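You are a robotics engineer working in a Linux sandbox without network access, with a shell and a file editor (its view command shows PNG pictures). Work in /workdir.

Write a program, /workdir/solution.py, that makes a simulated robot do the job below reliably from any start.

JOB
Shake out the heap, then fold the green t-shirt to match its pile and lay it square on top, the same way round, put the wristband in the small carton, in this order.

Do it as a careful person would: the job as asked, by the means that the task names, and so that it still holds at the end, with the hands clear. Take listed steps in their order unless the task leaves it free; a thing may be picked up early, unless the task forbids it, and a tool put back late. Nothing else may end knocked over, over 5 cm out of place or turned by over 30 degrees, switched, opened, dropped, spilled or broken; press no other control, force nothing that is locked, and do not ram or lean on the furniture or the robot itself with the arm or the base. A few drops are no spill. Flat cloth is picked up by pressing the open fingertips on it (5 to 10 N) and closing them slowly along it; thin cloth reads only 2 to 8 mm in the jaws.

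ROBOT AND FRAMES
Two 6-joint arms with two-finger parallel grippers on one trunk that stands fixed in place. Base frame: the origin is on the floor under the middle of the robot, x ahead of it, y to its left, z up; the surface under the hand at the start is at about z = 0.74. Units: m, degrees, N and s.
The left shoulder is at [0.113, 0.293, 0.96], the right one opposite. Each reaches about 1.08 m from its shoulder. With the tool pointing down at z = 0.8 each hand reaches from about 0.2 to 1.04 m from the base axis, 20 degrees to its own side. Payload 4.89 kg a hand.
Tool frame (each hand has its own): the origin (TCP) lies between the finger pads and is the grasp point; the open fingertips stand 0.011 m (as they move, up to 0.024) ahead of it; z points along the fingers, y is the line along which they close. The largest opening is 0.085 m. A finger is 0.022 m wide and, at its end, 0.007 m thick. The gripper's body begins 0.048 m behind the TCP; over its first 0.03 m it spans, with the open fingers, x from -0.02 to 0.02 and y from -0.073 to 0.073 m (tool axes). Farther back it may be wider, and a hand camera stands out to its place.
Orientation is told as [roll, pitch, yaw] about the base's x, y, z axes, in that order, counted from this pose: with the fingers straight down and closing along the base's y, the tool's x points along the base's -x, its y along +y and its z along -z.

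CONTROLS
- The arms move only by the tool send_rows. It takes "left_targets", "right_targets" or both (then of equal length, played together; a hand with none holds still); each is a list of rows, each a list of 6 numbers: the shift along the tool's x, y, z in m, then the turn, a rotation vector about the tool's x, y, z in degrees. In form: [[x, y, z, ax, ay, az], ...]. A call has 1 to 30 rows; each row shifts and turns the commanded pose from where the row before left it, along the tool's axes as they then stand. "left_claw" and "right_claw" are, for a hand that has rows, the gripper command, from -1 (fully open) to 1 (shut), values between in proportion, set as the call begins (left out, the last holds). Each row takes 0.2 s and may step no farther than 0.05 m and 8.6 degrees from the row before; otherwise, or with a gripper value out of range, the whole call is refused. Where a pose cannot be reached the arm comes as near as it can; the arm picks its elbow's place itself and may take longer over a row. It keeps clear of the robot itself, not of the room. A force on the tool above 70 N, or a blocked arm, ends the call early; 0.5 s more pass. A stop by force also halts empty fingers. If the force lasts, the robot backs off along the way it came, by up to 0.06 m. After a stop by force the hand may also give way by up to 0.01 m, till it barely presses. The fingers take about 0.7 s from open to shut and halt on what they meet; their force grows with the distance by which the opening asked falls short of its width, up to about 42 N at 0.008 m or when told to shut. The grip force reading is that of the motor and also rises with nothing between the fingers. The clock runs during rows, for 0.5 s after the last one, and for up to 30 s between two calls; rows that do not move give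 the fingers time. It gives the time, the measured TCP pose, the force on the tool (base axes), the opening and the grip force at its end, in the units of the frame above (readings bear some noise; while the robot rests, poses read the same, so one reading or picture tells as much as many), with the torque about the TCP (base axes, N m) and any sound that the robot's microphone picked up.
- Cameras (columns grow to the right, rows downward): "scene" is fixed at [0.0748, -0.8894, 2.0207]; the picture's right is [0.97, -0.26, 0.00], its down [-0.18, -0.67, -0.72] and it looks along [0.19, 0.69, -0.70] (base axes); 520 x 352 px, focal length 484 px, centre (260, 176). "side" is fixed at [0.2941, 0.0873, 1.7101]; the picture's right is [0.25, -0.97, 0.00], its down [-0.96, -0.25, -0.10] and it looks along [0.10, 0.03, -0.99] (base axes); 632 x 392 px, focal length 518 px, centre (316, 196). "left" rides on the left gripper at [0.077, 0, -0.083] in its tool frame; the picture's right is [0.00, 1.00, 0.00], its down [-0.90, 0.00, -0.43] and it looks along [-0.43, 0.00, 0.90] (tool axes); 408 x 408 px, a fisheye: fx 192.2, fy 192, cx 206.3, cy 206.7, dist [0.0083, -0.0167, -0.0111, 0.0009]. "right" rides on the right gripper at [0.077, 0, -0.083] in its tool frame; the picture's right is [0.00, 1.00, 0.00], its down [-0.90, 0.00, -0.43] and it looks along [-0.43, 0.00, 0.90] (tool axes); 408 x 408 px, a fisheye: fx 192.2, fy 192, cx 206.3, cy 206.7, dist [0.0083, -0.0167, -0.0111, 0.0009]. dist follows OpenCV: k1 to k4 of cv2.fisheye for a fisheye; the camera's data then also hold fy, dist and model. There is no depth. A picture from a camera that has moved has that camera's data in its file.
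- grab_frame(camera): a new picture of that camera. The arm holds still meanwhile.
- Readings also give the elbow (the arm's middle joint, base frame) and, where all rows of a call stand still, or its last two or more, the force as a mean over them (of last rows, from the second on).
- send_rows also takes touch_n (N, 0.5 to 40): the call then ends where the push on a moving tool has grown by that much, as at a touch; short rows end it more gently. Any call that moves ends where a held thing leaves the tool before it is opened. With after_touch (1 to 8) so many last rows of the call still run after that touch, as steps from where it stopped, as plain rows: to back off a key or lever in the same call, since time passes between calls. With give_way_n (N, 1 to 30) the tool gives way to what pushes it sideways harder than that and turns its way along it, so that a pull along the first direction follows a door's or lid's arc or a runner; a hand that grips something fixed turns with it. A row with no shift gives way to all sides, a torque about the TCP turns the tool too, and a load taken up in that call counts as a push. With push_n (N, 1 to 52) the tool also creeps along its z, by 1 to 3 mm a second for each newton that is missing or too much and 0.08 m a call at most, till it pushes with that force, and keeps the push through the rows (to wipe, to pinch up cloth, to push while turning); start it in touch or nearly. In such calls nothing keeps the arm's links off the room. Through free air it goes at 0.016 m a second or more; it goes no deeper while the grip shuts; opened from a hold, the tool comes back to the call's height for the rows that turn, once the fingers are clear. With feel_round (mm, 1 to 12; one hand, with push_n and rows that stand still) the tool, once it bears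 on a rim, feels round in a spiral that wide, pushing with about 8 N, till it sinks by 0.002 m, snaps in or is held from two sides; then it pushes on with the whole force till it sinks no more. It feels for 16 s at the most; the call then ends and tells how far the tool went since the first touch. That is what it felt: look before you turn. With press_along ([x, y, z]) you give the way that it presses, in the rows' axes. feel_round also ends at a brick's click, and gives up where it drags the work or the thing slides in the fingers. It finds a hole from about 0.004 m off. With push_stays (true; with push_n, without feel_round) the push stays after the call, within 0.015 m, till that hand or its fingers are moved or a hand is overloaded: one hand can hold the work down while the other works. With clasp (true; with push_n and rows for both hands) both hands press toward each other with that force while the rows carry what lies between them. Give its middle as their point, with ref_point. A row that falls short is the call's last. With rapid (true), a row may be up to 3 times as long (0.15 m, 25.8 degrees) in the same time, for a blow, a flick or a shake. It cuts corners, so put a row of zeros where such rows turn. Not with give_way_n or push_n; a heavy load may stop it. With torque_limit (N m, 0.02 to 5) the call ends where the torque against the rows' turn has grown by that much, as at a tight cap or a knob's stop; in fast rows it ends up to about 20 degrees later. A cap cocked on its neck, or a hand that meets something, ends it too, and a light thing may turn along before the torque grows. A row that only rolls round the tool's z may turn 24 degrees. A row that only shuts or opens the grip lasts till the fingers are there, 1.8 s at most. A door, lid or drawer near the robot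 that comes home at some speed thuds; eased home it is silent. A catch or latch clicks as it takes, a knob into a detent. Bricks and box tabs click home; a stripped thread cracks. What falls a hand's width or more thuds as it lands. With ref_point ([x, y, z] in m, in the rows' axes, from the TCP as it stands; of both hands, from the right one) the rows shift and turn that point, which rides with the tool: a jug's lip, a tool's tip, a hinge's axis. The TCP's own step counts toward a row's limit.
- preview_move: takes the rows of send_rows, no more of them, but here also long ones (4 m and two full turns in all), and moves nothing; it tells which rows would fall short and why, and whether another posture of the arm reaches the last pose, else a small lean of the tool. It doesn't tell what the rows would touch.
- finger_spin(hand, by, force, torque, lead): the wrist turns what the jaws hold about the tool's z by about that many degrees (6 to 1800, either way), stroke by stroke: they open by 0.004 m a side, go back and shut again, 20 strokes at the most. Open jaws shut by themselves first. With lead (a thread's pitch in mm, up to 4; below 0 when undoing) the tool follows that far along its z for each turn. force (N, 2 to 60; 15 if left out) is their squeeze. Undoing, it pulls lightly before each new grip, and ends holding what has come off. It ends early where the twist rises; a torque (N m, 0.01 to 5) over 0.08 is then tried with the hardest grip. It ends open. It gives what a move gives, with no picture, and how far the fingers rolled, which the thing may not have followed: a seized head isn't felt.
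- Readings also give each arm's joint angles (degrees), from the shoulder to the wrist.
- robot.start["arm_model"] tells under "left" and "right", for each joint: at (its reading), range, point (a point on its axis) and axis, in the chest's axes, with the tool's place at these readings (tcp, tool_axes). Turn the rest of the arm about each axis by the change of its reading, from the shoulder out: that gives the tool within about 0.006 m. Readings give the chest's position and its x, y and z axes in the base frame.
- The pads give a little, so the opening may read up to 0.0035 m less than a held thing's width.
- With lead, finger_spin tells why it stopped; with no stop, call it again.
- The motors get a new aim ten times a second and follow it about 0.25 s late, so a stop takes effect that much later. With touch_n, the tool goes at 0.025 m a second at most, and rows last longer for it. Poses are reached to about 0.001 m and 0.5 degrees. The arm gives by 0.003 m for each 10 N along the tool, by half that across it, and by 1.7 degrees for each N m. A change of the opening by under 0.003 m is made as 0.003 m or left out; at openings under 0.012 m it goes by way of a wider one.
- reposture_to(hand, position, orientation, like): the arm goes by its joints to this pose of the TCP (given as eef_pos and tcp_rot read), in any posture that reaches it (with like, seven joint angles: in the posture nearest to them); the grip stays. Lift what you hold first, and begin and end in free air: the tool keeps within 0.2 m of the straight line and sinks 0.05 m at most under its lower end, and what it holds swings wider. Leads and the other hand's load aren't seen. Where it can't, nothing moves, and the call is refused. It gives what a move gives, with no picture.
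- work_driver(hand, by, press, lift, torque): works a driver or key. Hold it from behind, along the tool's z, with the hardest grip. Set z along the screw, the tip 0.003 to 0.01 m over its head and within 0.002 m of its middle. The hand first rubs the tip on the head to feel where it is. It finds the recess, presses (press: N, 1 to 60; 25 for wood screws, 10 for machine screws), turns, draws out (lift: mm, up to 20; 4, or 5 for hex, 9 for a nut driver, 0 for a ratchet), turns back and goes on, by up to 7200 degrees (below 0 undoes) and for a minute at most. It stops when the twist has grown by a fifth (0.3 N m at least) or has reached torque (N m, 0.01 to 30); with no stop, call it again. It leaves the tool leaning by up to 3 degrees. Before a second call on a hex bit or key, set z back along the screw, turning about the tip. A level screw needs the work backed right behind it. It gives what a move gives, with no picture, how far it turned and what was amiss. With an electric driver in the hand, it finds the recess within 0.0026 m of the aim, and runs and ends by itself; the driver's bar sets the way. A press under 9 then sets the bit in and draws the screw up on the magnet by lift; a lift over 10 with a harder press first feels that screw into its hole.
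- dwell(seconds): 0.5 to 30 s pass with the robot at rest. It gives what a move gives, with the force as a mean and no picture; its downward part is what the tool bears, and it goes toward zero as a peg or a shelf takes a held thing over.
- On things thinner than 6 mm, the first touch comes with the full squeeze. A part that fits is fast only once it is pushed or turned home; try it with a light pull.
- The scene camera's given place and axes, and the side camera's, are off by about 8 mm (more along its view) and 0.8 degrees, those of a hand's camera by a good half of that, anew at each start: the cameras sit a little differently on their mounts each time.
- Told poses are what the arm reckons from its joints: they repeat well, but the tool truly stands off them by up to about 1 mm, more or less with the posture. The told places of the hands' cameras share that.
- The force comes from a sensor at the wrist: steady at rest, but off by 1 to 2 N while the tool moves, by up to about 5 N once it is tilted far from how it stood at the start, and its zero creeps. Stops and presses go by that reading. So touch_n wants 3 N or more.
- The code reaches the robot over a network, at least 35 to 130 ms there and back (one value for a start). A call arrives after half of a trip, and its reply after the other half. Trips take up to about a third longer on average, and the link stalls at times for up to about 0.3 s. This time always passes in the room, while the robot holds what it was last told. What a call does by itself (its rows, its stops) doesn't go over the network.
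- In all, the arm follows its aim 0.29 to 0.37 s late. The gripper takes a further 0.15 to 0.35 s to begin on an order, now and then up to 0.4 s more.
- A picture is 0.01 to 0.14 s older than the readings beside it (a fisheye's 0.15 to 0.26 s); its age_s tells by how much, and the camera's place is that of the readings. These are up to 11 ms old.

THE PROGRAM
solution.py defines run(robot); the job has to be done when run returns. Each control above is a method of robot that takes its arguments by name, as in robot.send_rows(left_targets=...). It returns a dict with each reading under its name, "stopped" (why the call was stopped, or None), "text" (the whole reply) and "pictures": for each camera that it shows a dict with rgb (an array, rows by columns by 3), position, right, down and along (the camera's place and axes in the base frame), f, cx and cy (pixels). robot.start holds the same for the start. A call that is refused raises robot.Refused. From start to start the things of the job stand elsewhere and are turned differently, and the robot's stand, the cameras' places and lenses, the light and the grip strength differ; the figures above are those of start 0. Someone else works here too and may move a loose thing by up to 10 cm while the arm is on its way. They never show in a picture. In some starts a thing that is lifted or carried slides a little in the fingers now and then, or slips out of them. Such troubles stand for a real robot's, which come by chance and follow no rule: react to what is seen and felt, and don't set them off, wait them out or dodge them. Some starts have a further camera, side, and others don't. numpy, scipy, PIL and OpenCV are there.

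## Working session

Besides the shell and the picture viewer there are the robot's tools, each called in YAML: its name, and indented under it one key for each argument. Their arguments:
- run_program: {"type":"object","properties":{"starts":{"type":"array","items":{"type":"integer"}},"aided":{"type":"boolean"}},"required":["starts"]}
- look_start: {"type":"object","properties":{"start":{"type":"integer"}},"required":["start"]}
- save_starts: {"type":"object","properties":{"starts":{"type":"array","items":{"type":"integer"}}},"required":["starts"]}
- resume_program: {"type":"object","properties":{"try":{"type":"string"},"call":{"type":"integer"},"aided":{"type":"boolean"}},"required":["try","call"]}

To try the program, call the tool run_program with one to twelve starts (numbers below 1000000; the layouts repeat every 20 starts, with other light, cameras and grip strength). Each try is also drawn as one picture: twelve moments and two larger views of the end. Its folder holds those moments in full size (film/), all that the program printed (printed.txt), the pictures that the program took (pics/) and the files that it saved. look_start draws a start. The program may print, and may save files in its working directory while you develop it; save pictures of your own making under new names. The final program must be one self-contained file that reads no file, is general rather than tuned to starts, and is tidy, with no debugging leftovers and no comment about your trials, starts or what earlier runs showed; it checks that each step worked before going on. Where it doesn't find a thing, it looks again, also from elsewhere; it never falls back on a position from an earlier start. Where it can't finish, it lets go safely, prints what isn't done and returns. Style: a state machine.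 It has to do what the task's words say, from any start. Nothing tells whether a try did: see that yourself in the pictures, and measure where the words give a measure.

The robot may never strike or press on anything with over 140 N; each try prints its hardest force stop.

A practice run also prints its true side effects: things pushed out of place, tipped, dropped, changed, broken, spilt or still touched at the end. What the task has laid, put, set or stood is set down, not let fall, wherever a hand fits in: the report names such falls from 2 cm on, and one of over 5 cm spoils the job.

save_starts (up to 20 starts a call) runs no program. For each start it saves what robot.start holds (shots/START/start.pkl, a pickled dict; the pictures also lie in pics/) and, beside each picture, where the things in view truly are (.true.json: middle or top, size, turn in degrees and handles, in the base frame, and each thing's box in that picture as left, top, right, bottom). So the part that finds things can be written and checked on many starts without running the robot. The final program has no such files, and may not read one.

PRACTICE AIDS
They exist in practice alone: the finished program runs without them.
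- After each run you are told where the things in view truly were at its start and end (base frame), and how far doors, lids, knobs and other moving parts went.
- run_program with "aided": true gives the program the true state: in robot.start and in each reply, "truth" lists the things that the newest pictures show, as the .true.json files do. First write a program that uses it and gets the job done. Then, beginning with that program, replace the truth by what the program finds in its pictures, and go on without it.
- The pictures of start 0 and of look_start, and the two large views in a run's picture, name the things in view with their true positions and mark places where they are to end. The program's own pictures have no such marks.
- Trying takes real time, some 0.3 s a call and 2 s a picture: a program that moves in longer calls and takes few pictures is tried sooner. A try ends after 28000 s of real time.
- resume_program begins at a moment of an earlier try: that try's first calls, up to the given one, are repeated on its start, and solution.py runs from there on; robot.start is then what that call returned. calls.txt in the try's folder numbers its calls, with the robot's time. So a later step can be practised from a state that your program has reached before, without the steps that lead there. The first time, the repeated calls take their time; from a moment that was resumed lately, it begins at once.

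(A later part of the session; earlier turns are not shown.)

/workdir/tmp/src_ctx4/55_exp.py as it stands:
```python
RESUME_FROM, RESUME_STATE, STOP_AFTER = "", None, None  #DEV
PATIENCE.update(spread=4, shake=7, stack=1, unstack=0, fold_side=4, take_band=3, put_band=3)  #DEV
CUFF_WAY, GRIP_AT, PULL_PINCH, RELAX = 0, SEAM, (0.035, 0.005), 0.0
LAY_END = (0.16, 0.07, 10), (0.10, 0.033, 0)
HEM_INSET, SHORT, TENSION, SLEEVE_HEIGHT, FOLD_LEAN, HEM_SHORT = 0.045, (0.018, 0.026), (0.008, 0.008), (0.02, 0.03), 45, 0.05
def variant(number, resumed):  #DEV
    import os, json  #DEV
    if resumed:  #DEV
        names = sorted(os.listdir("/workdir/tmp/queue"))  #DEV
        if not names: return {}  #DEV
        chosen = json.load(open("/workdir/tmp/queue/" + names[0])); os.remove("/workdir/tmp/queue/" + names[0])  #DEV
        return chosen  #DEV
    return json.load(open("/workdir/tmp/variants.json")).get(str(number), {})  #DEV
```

```bash
cd /workdir; ls; wc -l src/*
```

```text
dev
pics
runs
shots
solution.py
src
start0
tmp
tools
   96 src/10_base.py
    2 src/15_dev.py
  214 src/20_motion.py
  126 src/30_vision.py
  147 src/40_shirt.py
   56 src/50_things.py
   14 src/55_exp.py
  560 src/60_job.py
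 1215 total
```

```bash
cd /workdir; cat src/10_base.py src/15_dev.py src/20_motion.py
```

```text
import time, pickle  #DEV
from collections import Counter
from contextlib import suppress

import cv2
import numpy as np
from scipy import ndimage
from scipy.spatial.transform import Rotation

HANDS = ("left", "right")
OTHER = {"left": "right", "right": "left"}
SIDE = {"left": 1.0, "right": -1.0}
AHEAD = {"left": 0.0, "right": 0.0}         # the hands' yaws, the jaws closing sideways
INWARD = {"left": -90.0, "right": 90.0}     # the jaws closing lengthwise, the cameras on the outside
UP = np.array([0.0, 0.0, 1.0])
TOOL_DOWN = np.diag([-1.0, 1.0, -1.0])
MAX_OPENING = 0.085
TIP = 0.023                 # fingertips ahead of the TCP, jaws half shut or more
SHUT_TIP = 0.0245
GIVE = 0.0003               # the arm's give along the tool, m per N
PINCH = 0.045               # the opening from which an edge of cloth is pinched
TAUT = 2.0                  # the pull at which cloth counts as taut, N
FAST = 0.085                # the length of a row through free air
TABLE_DEPTH = 0.80
SHELF_DEPTH, SHELF_HEIGHT = 0.25, 0.56      # the shelf on the far wall, over the table
FREE_BEHIND = 0.24          # free room behind the robot's middle
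LEAST_PILE = 0.04           # the height of two folded t-shirts
TAPER = 3.0                 # the sides are folded in further toward the hem, which so stays hidden, degrees
PATIENCE = {"assess": 40, "shake": 16, "pull_apart": 16, "spread": 16, "fold_side": 12}  # else 8 entries a state
STEPS = ("shaking out the heap", "folding the t-shirt", "laying it on its pile", "putting the wristband in the carton")


def say(*a):  #DEV
    with open("log.txt", "a") as f: print(*a, file=f)  #DEV


# ------------------------------------------------------------------ geometry

def unit(v):
    v = np.asarray(v, float)
    return v / (np.linalg.norm(v) + 1e-12)


def heading(degrees):
    return np.array([np.cos(np.radians(degrees)), np.sin(np.radians(degrees))])


def bearing(v):
    return float(np.degrees(np.arctan2(v[1], v[0])))


def wrap(degrees, period=360.0):
    return (degrees + period / 2) % period - period / 2


def at(xy, z):
    return np.array([xy[0], xy[1], z], float)


def turn(axis, degrees):
    return Rotation.from_rotvec(unit(axis) * np.radians(degrees)).as_matrix()


def tool(yaw=0.0, point=None, lean=0.0):
    """Tool axes: fingers down and turned by yaw, then leant to point toward a level direction."""
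    axes = turn(UP, yaw) @ TOOL_DOWN
    return axes if point is None else leant(axes, point, lean)


def leant(axes, point, lean):
    return turn(np.cross(at(point, 0.0), UP), lean) @ axes


class Frame:
    """A place and a heading on the table. Own coordinates: across (to the left), along."""

    def __init__(self, origin, angle):
        self.origin, self.angle = np.array(origin[:2], float), float(angle)
        self.along, self.across = heading(angle), heading(angle + 90)

    def world(self, points):
        points = np.asarray(points, float)
        return self.origin + points[..., :1] * self.across + points[..., 1:2] * self.along

    def own(self, points):
        d = np.asarray(points, float)[..., :2] - self.origin
        return np.stack([d @ self.across, d @ self.along], -1)


def resample(line, spacing):
    line = np.asarray(line, float)
    s = np.r_[0, np.cumsum(np.linalg.norm(np.diff(line, axis=0), axis=1))]
    t = np.linspace(0, s[-1], max(int(s[-1] / spacing), 1) + 1)
    return np.stack([np.interp(t, s, line[:, k]) for k in range(line.shape[1])], 1)


ARM_MODEL = {'left': {'at': [-22.56, -27.4, 0.0, 123.3, 95.87, 89.98, -22.54], 'range': [[-170.0, 170.0], [-95.0, 112.0], [0.0, 0.0], [2.0, 164.0], [-66.0, 273.0], [-170.0, 170.0], [-175.0, 175.0]], 'point': [[0.06, 0.42, 0.0], [0.113, 0.2926, 0.0], [0.113, 0.2926, 0.0], [-0.1179, 0.3385, 0.3773], [0.2421, 0.4881, 0.3371], [0.2909, 0.3708, 0.3371], [0.3832, 0.4091, 0.237]], 'axis': [[0.0, 0.0, -1.0], [-0.3837, 0.9235, 0.0], [0.0, 0.0, 0.0], [-0.3837, 0.9235, 0.0], [0.3837, -0.9235, 0.0], [0.9235, 0.3837, -0.0005], [0.0003, 0.0005, 1.0]], 'slides': [False, False, False, False, False, False, False], 'tcp': [0.3832, 0.4091, 0.095], 'tool_axes': [[-1.0, -0.0004, 0.0003], [-0.0004, 1.0, -0.0005], [-0.0003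, -0.0005, -1.0]]}, 'right': {'at': [22.91, 16.59, 0.0, 90.71, 107.36, 90.0, 22.92], 'range': [[-170.0, 170.0], [-95.0, 112.0], [0.0, 0.0], [2.0, 164.0], [-66.0, 273.0], [-170.0, 170.0], [-175.0, 175.0]], 'point': [[0.06, -0.42, 0.0], [0.0063, -0.2929, 0.0], [0.0063, -0.2929, 0.0], [0.169, -0.3663, 0.4073], [0.5138, -0.2206, 0.2908], [0.4644, -0.1036, 0.2908], [0.5566, -0.0647, 0.1909]], 'axis': [[0.0, 0.0, 1.0], [-0.3893, 0.9211, 0.0], [0.0, 0.0, 0.0], [-0.3893, 0.9211, 0.0], [0.3893, -0.9211, 0.0], [-0.9211, -0.3893, -0.0011], [0.001, 0.0004, -1.0]], 'slides': [False, False, False, False, False, False, False], 'tcp': [0.5567, -0.0646, 0.0488], 'tool_axes': [[-1.0, 0.0002, -0.001], [0.0002, 1.0, 0.0004], [0.001, 0.0004, -1.0]]}}  #DEV
LAYOUTS = [[0.3832, 0.4091, 1.0549], [0.3897, 0.4027, 1.0241], [0.4582, 0.323, 1.0887], [0.459, 0.3215, 1.0991], [0.4316, 0.3576, 1.1061], [0.3797, 0.4126, 1.0722], [0.3986, 0.3938, 1.1127], [0.4005, 0.3921, 1.0831], [0.4692, 0.3652, 1.0887], [0.3862, 0.407, 1.0261], [0.4207, 0.3701, 1.0473], [0.4431, 0.4112, 1.0912], [0.4031, 0.3894, 1.0558], [0.3678, 0.4954, 1.0465], [0.3945, 0.3979, 1.0675], [0.3753, 0.4172, 1.0678], [0.412, 0.3797, 1.0277], [0.4893, 0.3888, 1.0689], [0.4342, 0.3543, 1.0527], [0.5193, 0.371, 1.0295]]  #DEV
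# -------------------------------------------------------------------- motion

class Setback(Exception):
    """A step did not go as planned; the hands let go and the table is looked at anew."""


class Room:
    """What the arms have to keep clear of. The edges are filled in from a picture."""

    def __init__(self):
        self.table = 0.74
        self.near, self.far, self.left = 0.18, 0.98, 0.68

    @property
    def front(self):
        """Where the part of the table begins that the hands can work on."""
        return max(self.near, 0.24)

    def admits(self, balls):
        x, y, z, radius = balls.T
        under_shelf = (x + radius > self.far - SHELF_DEPTH) & (z + radius > self.table + SHELF_HEIGHT)
        at_wall = (x + radius > self.far) | (y + radius > self.left + 0.015)
        return not np.any(under_shelf | at_wall | (x - radius < -FREE_BEHIND))


class Kinematics:
    """One arm, from the model that the robot gives of itself."""

    def __init__(self, model, chest):
        joints = [k for k, (low, high) in enumerate(model["range"]) if high > low]
        self.home, self.limits, self.points, self.axes = (
            np.array(model[key], float)[joints] for key in ("at", "range", "point", "axis"))
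        self.joints = joints
        self.points += chest
        self.tcp, self.tool = np.array(model["tcp"]) + chest, np.array(model["tool_axes"]).T

    def forward(self, angles):
        turns = Rotation.from_rotvec(self.axes * np.radians(angles - self.home)[:, None]).as_matrix()
        axes, shift, points, lines = np.eye(3), np.zeros(3), [], []
        for point, line, step in zip(self.points, self.axes, turns):
            points.append(axes @ point + shift)
            lines.append(axes @ line)
            shift, axes = shift + axes @ (point - step @ point), axes @ step
        return axes @ self.tcp + shift, axes @ self.tool, np.array(points), np.array(lines)

    def solve(self, position, axes, angles, least_bend=12.0):
        """Joint angles for a pose, with the arm neither fully stretched nor fully folded, or None."""
        for _ in range(30):
            tcp, now, points, lines = self.forward(angles)
            error = np.r_[position - tcp, 0.3 * Rotation.from_matrix(axes @ now.T).as_rotvec()]
            if np.linalg.norm(error) < 0.001:
                return angles if least_bend < angles[2] < 152.0 else None
            rates = np.r_[np.cross(lines, tcp - points).T, 0.3 * lines.T]
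            step = np.degrees(rates.T @ np.linalg.solve(rates @ rates.T + 1e-4 * np.eye(6), error))
            angles = np.clip(angles + step * min(1, 30 / np.abs(step).max()), *self.limits.T)
        return None

    def balls(self, angles):
        """Balls (x, y, z, radius) that cover the arm from the upper arm to the fingertips."""
        tcp, axes, points, _ = self.forward(angles)
        ahead, side = axes[:, 2], unit((points[1] - points[0]) * [1, 1, 0])
        wrist, elbow = tcp - 0.242 * ahead, points[2] + 0.131 * side
        links = [(points[1], elbow, 0.055), (elbow, points[2], 0.062), (points[2], points[3], 0.045),
                 (points[3] + 0.02 * unit(points[3] - points[4]), points[4], 0.045),
                 (points[4], wrist, 0.045), (wrist - 0.02 * ahead, tcp - 0.1 * ahead, 0.043),
                 (tcp - 0.07 * ahead - 0.035 * axes[:, 1], tcp - 0.07 * ahead + 0.035 * axes[:, 1], 0.042),
                 (tcp, tcp - 0.07 * ahead, 0.015), (tcp - 0.1 * ahead, tcp - 0.09 * ahead + 0.08 * axes[:, 0], 0.02)]
        share = np.linspace(0, 1, 8)[:, None]
        return np.vstack([np.c_[a + share * (b - a), np.full(8, radius)] for a, b, radius in links])


def descent(poses, height):
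    """The stations that come down to poses from that far above them, slowly at the end."""
    return [dict({hand: (position + above * UP, axes) for hand, (position, axes) in poses.items()}, step=step)
            for above, step in ((height, FAST), (0.02, 0.048), (0.0, 0.01))]


class Arms:
    """Both arms, moved by poses (position, axes) in the base frame."""

    def __init__(self, robot, room):
        self.robot, self.room, self.reading = robot, room, robot.start
        model = robot.start["arm_model"]  #FINAL
        model = robot.start.get("arm_model") or ARM_MODEL  #DEV
        self.arm = {h: Kinematics(model[h], np.array(robot.start["chest position"])) for h in HANDS}
        self.pose = {h: self.measured(h) for h in HANDS}
        self.gripping, self.settled = set(), True
        self.t0, self.calls = time.time(), 0  #DEV

    def measured(self, hand):
        axes = Rotation.from_euler("xyz", self.reading[hand + "_tcp_rot"], degrees=True).as_matrix()
        return np.array(self.reading[hand + "_eef_pos"], float), axes @ TOOL_DOWN

    def position(self, hand):
        return self.pose[hand][0]

    def axes(self, hand):
        return self.pose[hand][1]

    def opening(self, hand):
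        return self.reading[hand + "_gripper_width"]

    def force(self, hand):
        return np.array(self.reading[hand + "_contact_force"], float)

    def angles(self, hand):
        return np.array(self.reading[hand + "_joint angles"], float)[self.arm[hand].joints]

    def holds(self, hand):
        return hand in self.gripping and self.opening(hand) > 0.0008

    def admits(self, hand, pose):
        angles = self.arm[hand].solve(*pose, self.arm[hand].home * [0, 1, 1, 1, 1, 0], least_bend=20.0)
        return angles is not None and self.room.admits(self.arm[hand].balls(angles))

    def eased(self, hand, position, axes, way=None):
        """The pose, leant about the fingertips and away from the shoulder as far as reach and room ask."""
        way = np.asarray(position)[:2] - self.arm[hand].points[0, :2] if way is None else way
        for lean in range(0, 61, 5):
            tilted = leant(axes, way, lean)
            pose = position + TIP * (axes - tilted)[:, 2], tilted
            if self.admits(hand, pose):
                break
        return pose

    def plan(self, stations, step, turn_step):
        """One pose for each row and hand. A station names poses by hand, and may set step or rows."""
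        paths = {h: [self.pose[h]] for h in HANDS if any(h in station for station in stations)}
        for station in stations:
            legs = {}
            for hand, path in paths.items():
                position, axes = station.get(hand, path[-1])
                legs[hand] = position - path[-1][0], Rotation.from_matrix(path[-1][1].T @ axes).as_rotvec()
            rows = int(np.ceil(max([station.get("rows", 1)] + [
                max(np.linalg.norm(shift) / station.get("step", step), np.degrees(np.linalg.norm(spin)) / turn_step)
                for shift, spin in legs.values()])))
            for hand, (shift, spin) in legs.items():
                position, axes = paths[hand][-1]
                paths[hand] += [(position + shift * k / rows, axes @ Rotation.from_rotvec(spin * k / rows).as_matrix())
                                for k in range(1, rows + 1)]
        return paths

    def objection(self, paths, margin=0.005):
        """Why the paths can't be gone, or None."""
        angles = {h: self.angles(h) for h in HANDS}
        balls = {h: self.arm[h].balls(angles[h]) for h in HANDS}
        for k in range(1, len(next(iter(paths.values())))):
            for hand, path in paths.items():
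                angles[hand] = self.arm[hand].solve(*path[k], angles[hand])
                if angles[hand] is None:
                    return f"the {hand} hand can't reach {np.round(path[k][0], 2)}"
                balls[hand] = self.arm[hand].balls(angles[hand])
                if not self.room.admits(balls[hand]):
                    return f"the {hand} arm would meet the room at {np.round(path[k][0], 2)}"
            a, b = balls["left"], balls["right"]
            if (np.linalg.norm(a[:, None, :3] - b[None, :, :3], axis=2) - a[:, None, 3] - b[None, :, 3]).min() < margin:
                return "the arms would meet"
        return None

    def can(self, *stations, margin=0.005):
        return self.objection(self.plan(stations, 0.05, 12.0), margin) is None

    def move(self, *stations, step=0.048, jaws=None, **options):
        """Goes through the stations. True if it was stopped by the touch that was asked for."""
        rapid = max(station.get("step", step) for station in stations) > 0.05
        paths = self.plan(stations, step, 16.0 if rapid else 8.4)
        objection = self.objection(paths)
        if objection:
            raise Setback(objection)
        if rapid:
            options["rapid"] = True
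        for hand, opening in (jaws or {}).items():
            options[hand + "_claw"] = 1 - 2 * opening / MAX_OPENING
        for first in range(0, len(next(iter(paths.values()))) - 1, 30):
            pieces = {hand: path[first:first + 31] for hand, path in paths.items()}
            rows = {hand + "_targets": [[*map(float, a.T @ (q - p)),
                                         *map(float, Rotation.from_matrix(a.T @ b).as_rotvec(degrees=True))]
                                        for (p, a), (q, b) in zip(piece, piece[1:])]
                    for hand, piece in pieces.items()}
            self.reading, self.settled = self.robot.send_rows(**rows, **options), False
            self.pose.update({hand: piece[-1] for hand, piece in pieces.items()})
            self.log(pieces)  #DEV
            stop = self.reading["stopped"]
            short = any(np.linalg.norm(self.measured(h)[0] - self.position(h)) > 0.02 for h in pieces)
            if stop or short:
                self.pose.update({hand: self.measured(hand) for hand in pieces})
                if "touch_n" in options and stop:
                    return True
                say(self.reading["text"])  #DEV
                raise Setback(stop or "an arm fell short")
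        return False

    def set_jaws(self, hands, opening, gripping=False):
        self.gripping = self.gripping | set(hands) if gripping else self.gripping - set(hands)
        self.move({hand: self.pose[hand] for hand in hands}, jaws={hand: opening for hand in hands})

    def shifted(self, hands, by):
        return {hand: (self.position(hand) + by, self.axes(hand)) for hand in hands}

    def picture(self, hand):
        """A picture from a hand's camera, once the arm has come to rest."""
        if not self.settled:
            self.robot.dwell(seconds=0.5)
            self.calls += 1  #DEV
        self.settled = True
        reply = self.robot.grab_frame(camera=hand)
        self.truth = reply.get("truth"); self.calls += 1  #DEV
        return reply["pictures"][hand]

    def log(self, hands):  #DEV
        r = self.reading; self.calls += 1  #DEV
        say("    #%d t%.1f r%.0f" % (self.calls, r["time_s"], time.time() - self.t0), *["%s %s %s w%.1f F%s" % (h[0], np.round(r[h + "_eef_pos"], 3).tolist(), [round(v) for v in r[h + "_tcp_rot"]], 1000 * self.opening(h), [round(v) for v in self.force(h)]) for h in hands], r["stopped"] or "", *[x for x in r["text"].split("\n") if ":" not in x])  #DEV
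```

```bash
cd /workdir; cat src/30_vision.py src/40_shirt.py src/50_things.py src/55_exp.py
```

```text
# -------------------------------------------------------------------- vision

CELL = 0.002
X_FAR, X_NEAR, Y_LEFT, Y_RIGHT = 1.14, 0.12, 0.72, -0.82
GRID = np.stack(np.meshgrid(np.arange(X_FAR, X_NEAR, -CELL), np.arange(Y_LEFT, Y_RIGHT, -CELL),
                            indexing="ij"), -1).astype(np.float32)
RING = 0.035 * np.array([heading(angle) for angle in range(0, 360, 10)])


def to_cell(points):
    points = np.asarray(points, float)
    return np.stack([(Y_LEFT - points[..., 1]) / CELL, (X_FAR - points[..., 0]) / CELL], -1)


def from_cell(cells):
    cells = np.asarray(cells, float)
    return np.stack([X_FAR - cells[..., 1] * CELL, Y_LEFT - cells[..., 0] * CELL], -1)


def sample(image, points):
    cells = to_cell(points)
    return ndimage.map_coordinates(image, [cells[..., 1], cells[..., 0]], order=1, mode="nearest")


def filled(polygon):
    mask = np.zeros(GRID.shape[:2], np.uint8)
    cv2.fillPoly(mask, [np.round(to_cell(polygon) * 16).astype(np.int32)], 1, shift=4)
    return mask > 0


def disc(radius):
    size = 2 * int(round(radius / CELL)) + 1
    return cv2.getStructuringElement(cv2.MORPH_ELLIPSE, (size, size))


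def grown(mask, by):
    grow = cv2.dilate if by > 0 else cv2.erode
    return grow(mask.astype(np.uint8), disc(abs(by))) > 0


def patches(mask, least_area):
    """The connected parts of a mask, holes filled, largest first."""
    contours, _ = cv2.findContours(mask.astype(np.uint8), cv2.RETR_EXTERNAL, cv2.CHAIN_APPROX_NONE)
    contours = [c for c in contours if cv2.contourArea(c) * CELL ** 2 >= least_area]
    return [Patch(c) for c in sorted(contours, key=cv2.contourArea, reverse=True)]


class Patch:
    """A region of the table, as a mask and as an outline."""

    def __init__(self, contour):
        mask = np.zeros(GRID.shape[:2], np.uint8)
        cv2.drawContours(mask, [contour], -1, 1, cv2.FILLED)
        self.mask = mask > 0
        self.points = GRID[self.mask].astype(float)
        self.area = len(self.points) * CELL ** 2
        self.centre = self.points.mean(0)
        line = ndimage.gaussian_filter1d(from_cell(contour[:, 0]), 1.0, axis=0, mode="wrap")
        self.outline = resample(np.vstack([line, line[:1]]), 0.003)[:-1]
        self._distance = None

    def distance(self, points):
        """Signed distance to the outline, negative inside."""
        if self._distance is None:
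            inside = self.mask.astype(np.uint8)
            field = (cv2.distanceTransform(1 - inside, cv2.DIST_L2, 5)
                     - cv2.distanceTransform(inside, cv2.DIST_L2, 5))
            self._distance = cv2.GaussianBlur((field - 0.5 * np.sign(field)) * CELL, (0, 0), 0.8)
        return sample(self._distance, points)

    def inward(self, point, reach=0.035):
        """The direction from a point of the outline into the region."""
        near = self.points[np.linalg.norm(self.points - point, axis=1) < reach]
        return unit((near.mean(0) if len(near) else self.centre) - point)

    def nearest(self, point):
        return self.outline[np.argmin(np.linalg.norm(self.outline - point, axis=1))]


def project(camera, points):
    """Picture columns and rows of points of the base frame, and whether they are in view."""
    axes = np.array([camera["right"], camera["down"], camera["along"]], np.float32)
    x, y, z = np.moveaxis((points - np.asarray(camera["position"], np.float32)) @ axes.T, -1, 0)
    radius = np.hypot(x, y) + 1e-9
    angle = np.arctan2(radius, z)
    k1, k2, k3, k4 = (float(k) for k in camera["dist"])
    square = angle * angle
    scale = angle * (1 + square * (k1 + square * (k2 + square * (k3 + square * k4)))) / radius
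    return camera["cx"] + camera["f"] * scale * x, camera["cy"] + camera["fy"] * scale * y, angle < 1.07


class TopView:
    """A hand camera's picture, drawn from straight above on a level plane."""

    def __init__(self, camera, z):
        self.camera, self.z = camera, z
        self.eye = np.asarray(camera["position"], float)
        column, row, self.seen = project(camera, np.dstack([GRID, np.full(GRID.shape[:2], z, np.float32)]))
        picture = np.asarray(camera["rgb"], np.float32)
        self.rgb = cv2.remap(picture, column.astype(np.float32), row.astype(np.float32), cv2.INTER_LINEAR)
        self.rgb *= self.seen[..., None]
        colours = self.rgb[::6, ::6][self.seen[::6, ::6]]
        pale = colours[np.ptp(colours, axis=1) < 0.35 * colours.max(1)]
        bright = pale[pale.sum(1) >= np.percentile(pale.sum(1), 40)]
        self.colour = cv2.GaussianBlur(self.rgb / np.median(bright, axis=0).astype(np.float32), (0, 0), 0.7)
        self.red, self.green, self.blue = np.moveaxis(self.colour, -1, 0)

    def cloth(self):
        tint = (self.green - self.red) / (self.green + 0.04)
        mask = (tint > 0.22) & (self.green - self.blue > 0.1 * self.green + 0.01) & (self.green > 0.07)
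        return cv2.morphologyEx(mask.astype(np.uint8), cv2.MORPH_OPEN, disc(CELL)) > 0

    def raised(self, points, z):
        """Where points of this view truly lie if they are at the height z."""
        return self.eye[:2] + (np.asarray(points) - self.eye[:2]) * (self.eye[2] - z) / (self.eye[2] - self.z)

    def lowered(self, points, z):
        """Where points at the height z show in this view."""
        return self.eye[:2] + (np.asarray(points) - self.eye[:2]) * (self.eye[2] - self.z) / (self.eye[2] - z)

    def behind(self, centre, radius):
        """The part of this view that a ball hides."""
        rays = np.dstack([GRID, np.full(GRID.shape[:2], self.z)]) - self.eye
        return np.linalg.norm(np.cross(rays, centre - self.eye), axis=2) < radius * np.linalg.norm(rays, axis=2)


# ------------------------------------------------------------- shirt outline

# Half of the flat shirt, from the middle of the collar's top: across, and along toward the hem.
NECK, COLLAR, SEAM, ARM = (0.0, 0.016), (0.055, 0.0), (0.145, 0.050), (0.190, 0.076)
CUFF_TOP, CUFF_LOW, ARMPIT, HEM = (0.259, 0.129), (0.208, 0.199), (0.168, 0.186), (0.168, 0.472)
NECKLINE = [NECK, (0.022, 0.014), (0.042, 0.008), COLLAR]
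SHOULDER_WEIGHTS = np.array([3.0, 1.0, 1.0])     # of the misfits of the neckline and the two shoulders


def mirrored(points, side=-1.0):
    return np.asarray(points, float) * [side, 1.0]


def traced(half, spacing=0.008):
    """Points and outward normals along a piece of the outline and its mirror image."""
    line = resample(np.vstack([mirrored(half)[:0:-1], half]), spacing)
    tangent = np.gradient(line, axis=0)
    tangent /= np.linalg.norm(tangent, axis=1, keepdims=True)
    return line, np.stack([tangent[:, 1], -tangent[:, 0]], 1)


def snapped(patch, frame, points, slack=0.006, rounds=12):
    """The frame moved so that the given own points come onto the patch's outline."""
    for _ in range(rounds):
        world = frame.world(points)
        gap = patch.distance(world)
        slope = np.stack([patch.distance(world + d) - patch.distance(world - d)
                          for d in np.eye(2) * CELL], 1) / (2 * CELL)
        arm = world - frame.origin
        rows = np.c_[slope, arm[:, 0] * slope[:, 1] - arm[:, 1] * slope[:, 0]]
        weighted = rows.T / (1 + (gap / slack) ** 2) ** 2
        step = -np.linalg.solve(weighted @ rows + np.diag([0.3, 0.3, 0.003]), weighted @ gap)
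        frame = Frame(frame.origin + step[:2], frame.angle + np.degrees(step[2]))
    return frame


def misfit(patch, world, normals, gap=0.02, angle=30.0):
    """0 for a point that lies on the outline and faces its way, 1 for one that is off by gap or by angle."""
    slope = [patch.distance(world + 0.004 * d) - patch.distance(world - 0.004 * d)
             for d in (normals[..., ::-1] * [-1, 1], normals)]
    return np.minimum(np.abs(patch.distance(world)) / gap + np.abs(np.degrees(np.arctan2(*slope))) / angle, 1.0)


def find_shoulders(patch):
    """The frame in which collar and shoulders best fit the outline, and the misfit of the three."""
    points, normals = traced(NECKLINE + [SEAM, ARM])
    parts = [np.abs(points[:, 0]) < 0.065, points[:, 0] >= 0.065, points[:, 0] <= -0.065]

    def rate(costs):
        return np.stack([costs[..., part].mean(-1) for part in parts], -1)

    def turned(vectors, angle):
        c, s = np.cos(angle)[..., None], np.sin(angle)[..., None]
        return np.stack([vectors[:, 1] * c - vectors[:, 0] * s, vectors[:, 1] * s + vectors[:, 0] * c], -1)

    line = patch.outline
    chord = (np.roll(line, -12, 0) - np.roll(line, 12, 0))[::2]
    angles = np.arctan2(chord[:, 1], chord[:, 0]) + np.pi / 2
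    inward = np.c_[np.cos(angles), np.sin(angles)]
    angles += np.pi * (patch.distance(line[::2] + 0.01 * inward) > patch.distance(line[::2] - 0.01 * inward))
    angles = (angles[:, None] + np.radians([-16, -8, 0, 8, 16])).ravel()
    origins = np.repeat(line[::2], 5, 0) - NECK[1] * np.c_[np.cos(angles), np.sin(angles)]
    coarse = rate(misfit(patch, origins[:, None] + turned(points, angles), turned(normals, angles), 0.04, 60.0))
    best = None
    for k in np.argsort(2 * coarse[:, 0] + coarse[:, 1:].min(1) + 0.5 * coarse[:, 1:].max(1))[:16]:
        frame = snapped(patch, Frame(origins[k], np.degrees(angles[k])), points)
        costs = [misfit(patch, frame.world(points[parts[0]]), frame.world(normals[parts[0]]) - frame.origin).mean()]
        grips = []
        for side, part in ((1, parts[1]), (-1, parts[2])):
            hinge = mirrored(COLLAR, side)
            swung = [Frame(frame.world(hinge), frame.angle + swing) for swing in range(-15, 16, 3)]
            fits = [misfit(patch, f.world(points[part] - hinge), f.world(normals[part]) - f.origin).mean()
                    for f in swung]
            costs.append(min(fits))
            grips.append(swung[int(np.argmin(fits))])
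        if best is None or costs @ SHOULDER_WEIGHTS < best[1] @ SHOULDER_WEIGHTS:
            best = frame, np.array(costs), grips
    return best


class Layout:
    """A t-shirt's outline in a frame that heads from the collar to the hem."""

    def __init__(self, patch, frame):
        self.patch, self.frame = patch, frame
        self.points, self.outline = frame.own(patch.points), frame.own(patch.outline)
        self.size = np.ptp(self.outline, axis=0)

    def edge(self, side, along):
        """How far out the cloth reaches on one side, at a distance from the collar."""
        near = self.outline[np.abs(self.outline[:, 1] - along) < 0.006, 0]
        return float(np.max(side * near)) if len(near) else 0.0

    def end(self, across, way=1.0):
        """Where the cloth ends toward the hem, or toward the collar, at a distance from the middle."""
        near = self.outline[np.abs(self.outline[:, 0] - across) < 0.006, 1]
        return way * float(np.max(way * near)) if len(near) else 0.0

    def middles(self, alongs):
        """Points halfway between the two sides."""
        return np.array([[(self.edge(1, along) - self.edge(-1, along)) / 2, along] for along in alongs])

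    def reaches(self):
        """How far a folded t-shirt's four edges lie from the origin, for the most part and at the farthest."""
        along = np.linspace(-0.08, 0.08, 17)
        usual = [np.median([way * self.end(a, way) if axis else self.edge(way, a) for a in along])
                 for way in (1, -1) for axis in (0, 1)]
        return np.array(usual), np.r_[self.outline.max(0), -self.outline.min(0)]

    def sleeve(self, side):
        """The share of a sleeve that lies outside the body."""
        shape = np.array([(0.18, 0.07), CUFF_TOP, CUFF_LOW, (0.18, 0.19)], np.float32)
        out = (side * self.points[:, 0] > 0.18) & (self.points[:, 1] < 0.24)
        return out.sum() * CELL ** 2 / cv2.contourArea(shape)

    def is_flat(self):
        """Whether the t-shirt has its full width and length, with both sleeves out."""
        halves = np.array([[self.edge(side, along) for side in (1, -1)] for along in (0.24, 0.34, 0.44)])
        top = np.vstack([mirrored([SEAM, COLLAR]), [NECK, COLLAR, SEAM]])
        length = np.median([self.end(across) for across in top[:, 0]])
        length -= np.mean([self.end(across, -1) - along for across, along in top])
        say("flat?", round(self.frame.angle), np.round(halves.ravel(), 3), round(length - HEM[1], 3), np.round([self.sleeve(1), self.sleeve(-1)], 2))  #DEV
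        return (abs(self.frame.angle) < 20 and np.abs(halves - HEM[0]).max() < 0.02 and halves.sum(1).min() > 0.315
                and length > HEM[1] - 0.013 and min(self.sleeve(1), self.sleeve(-1)) > 0.55)

    def cuff(self, side):
        """The outermost point of a sleeve."""
        line = self.outline[self.outline[:, 1] < 0.24]
        reach = side * line[:, 0]
        return self.patch.nearest(self.frame.world(line[reach > reach.max() - 0.008].mean(0)))


def spread_layout(patch, collar):
    """The layout of a t-shirt that lies spread out, along the line from its collar to the middle of its lower half."""
    layout = Layout(patch, Frame(collar, bearing(patch.centre - collar)))
    middle = layout.frame.world(layout.middles(np.linspace(0.28, 0.42, 8)).mean(0))
    return Layout(patch, Frame(collar, bearing(middle - collar)))


def folded_layout(patch):
    """The layout of a t-shirt with its sides folded in, from its middle and along its middle line."""
    frame, size = boxed(patch.outline)
    middles = Layout(patch, frame).middles(np.linspace(0.05 - size[1] / 2, size[1] / 2 - 0.03, 12))
    slope, offset = np.polyfit(middles[:, 1], middles[:, 0], 1)
    return Layout(patch, Frame(frame.world([offset, 0.0]), frame.angle + np.degrees(np.arctan(slope))))


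# ------------------------------------------------------ table, pile and carton

def table_edges(view):
    """The near and the left edge of the table, from the steps in brightness."""
    grey = np.where(view.seen & ~grown(view.cloth(), 0.01), np.log(view.blue + 0.1), np.inf)
    xs, ys = GRID[:, 0, 0], GRID[0, :, 1]

    def drops(lines):
        counts = np.isfinite(lines).sum(1)
        profile = np.where(counts > 20, np.sort(lines, 1)[np.arange(len(lines)), counts // 3], np.nan)
        return np.nan_to_num(np.roll(profile, 3) - np.roll(profile, -3))

    step = drops(grey[:, np.abs(ys - view.eye[1]) < 0.3]) * ((xs > 0.14) & (xs < 0.36))
    first = np.argmax(step > 0.5 * step.max())
    near = float(xs[first + np.argmax(step[first:first + 6])])
    step = -drops(grey[(xs > near + 0.02) & (xs < near + 0.4)].T) * ((ys > 0.45) & (ys < 0.7))
    return near, float(ys[np.argmax(step)])


def boxed(points):
    """The smallest rectangle round points: a frame at its middle that heads away, and its sizes."""
    centre, size, angle = cv2.minAreaRect(np.asarray(points, np.float32))
    frame = Frame(centre, wrap(angle, 90.0))
    return frame, np.ptp(frame.own(points), axis=0)


def corners(frame, size):
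    return frame.world(np.array([[1, 1], [-1, 1], [-1, -1], [1, -1]]) * np.asarray(size) / 2)


def band_mask(view):
    warm = np.minimum(view.red, view.green)
    mask = (view.blue < 0.55 * warm) & (view.green > 0.78 * view.red) & (view.red > 0.85 * view.green) & (warm > 0.12)
    return cv2.morphologyEx(mask.astype(np.uint8), cv2.MORPH_CLOSE, disc(0.008)) > 0


def carton_mask(view):
    return ((view.green < 0.82 * view.red) & (view.blue < 0.68 * view.red) & (view.green > 0.45 * view.red)
            & (view.red > 0.12))


def print_of(view, patch):
    """The points of the pale print that lie within a patch of cloth."""
    pale = view.red > 0.5 * (np.median(view.red[patch.mask]) + np.median(view.red[grown(patch.mask, 0.03) & ~patch.mask]))
    return GRID[pale & grown(patch.mask, -0.012)].astype(float)


def height_between(first, second, region):
    """The height of a level, patterned region, from two views of it."""
    points = GRID[filled(region)].astype(float)
    heights = first.z + np.arange(-0.05, 0.06, 0.001)
    own = sample(first.red, points)
    scores = [np.corrcoef(own, sample(second.red, second.lowered(first.raised(points, z), z)))[0, 1] for z in heights]
    return float(heights[np.argmax(scores)])


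RESUME_FROM, RESUME_STATE, STOP_AFTER = "", None, None  #DEV
TIME_CAP = 400  #DEV
WIDER, HEM_SPAN, FOLD_SPAN, HEM_SHORT, END = 0.004, 0.13, 0.15, 0.03, 0.022
FOLD_ALLOWANCE = (0.018, -0.008), (0.026, 0.008)
def variant(number, resumed):  #DEV
    import os, json  #DEV
    if resumed:  #DEV
        names = sorted(os.listdir("/workdir/tmp/queue"))  #DEV
        if not names: return {}  #DEV
        chosen = json.load(open("/workdir/tmp/queue/" + names[0])); os.remove("/workdir/tmp/queue/" + names[0])  #DEV
        return chosen  #DEV
    return json.load(open("/workdir/tmp/variants.json")).get(str(number), {})  #DEV
```

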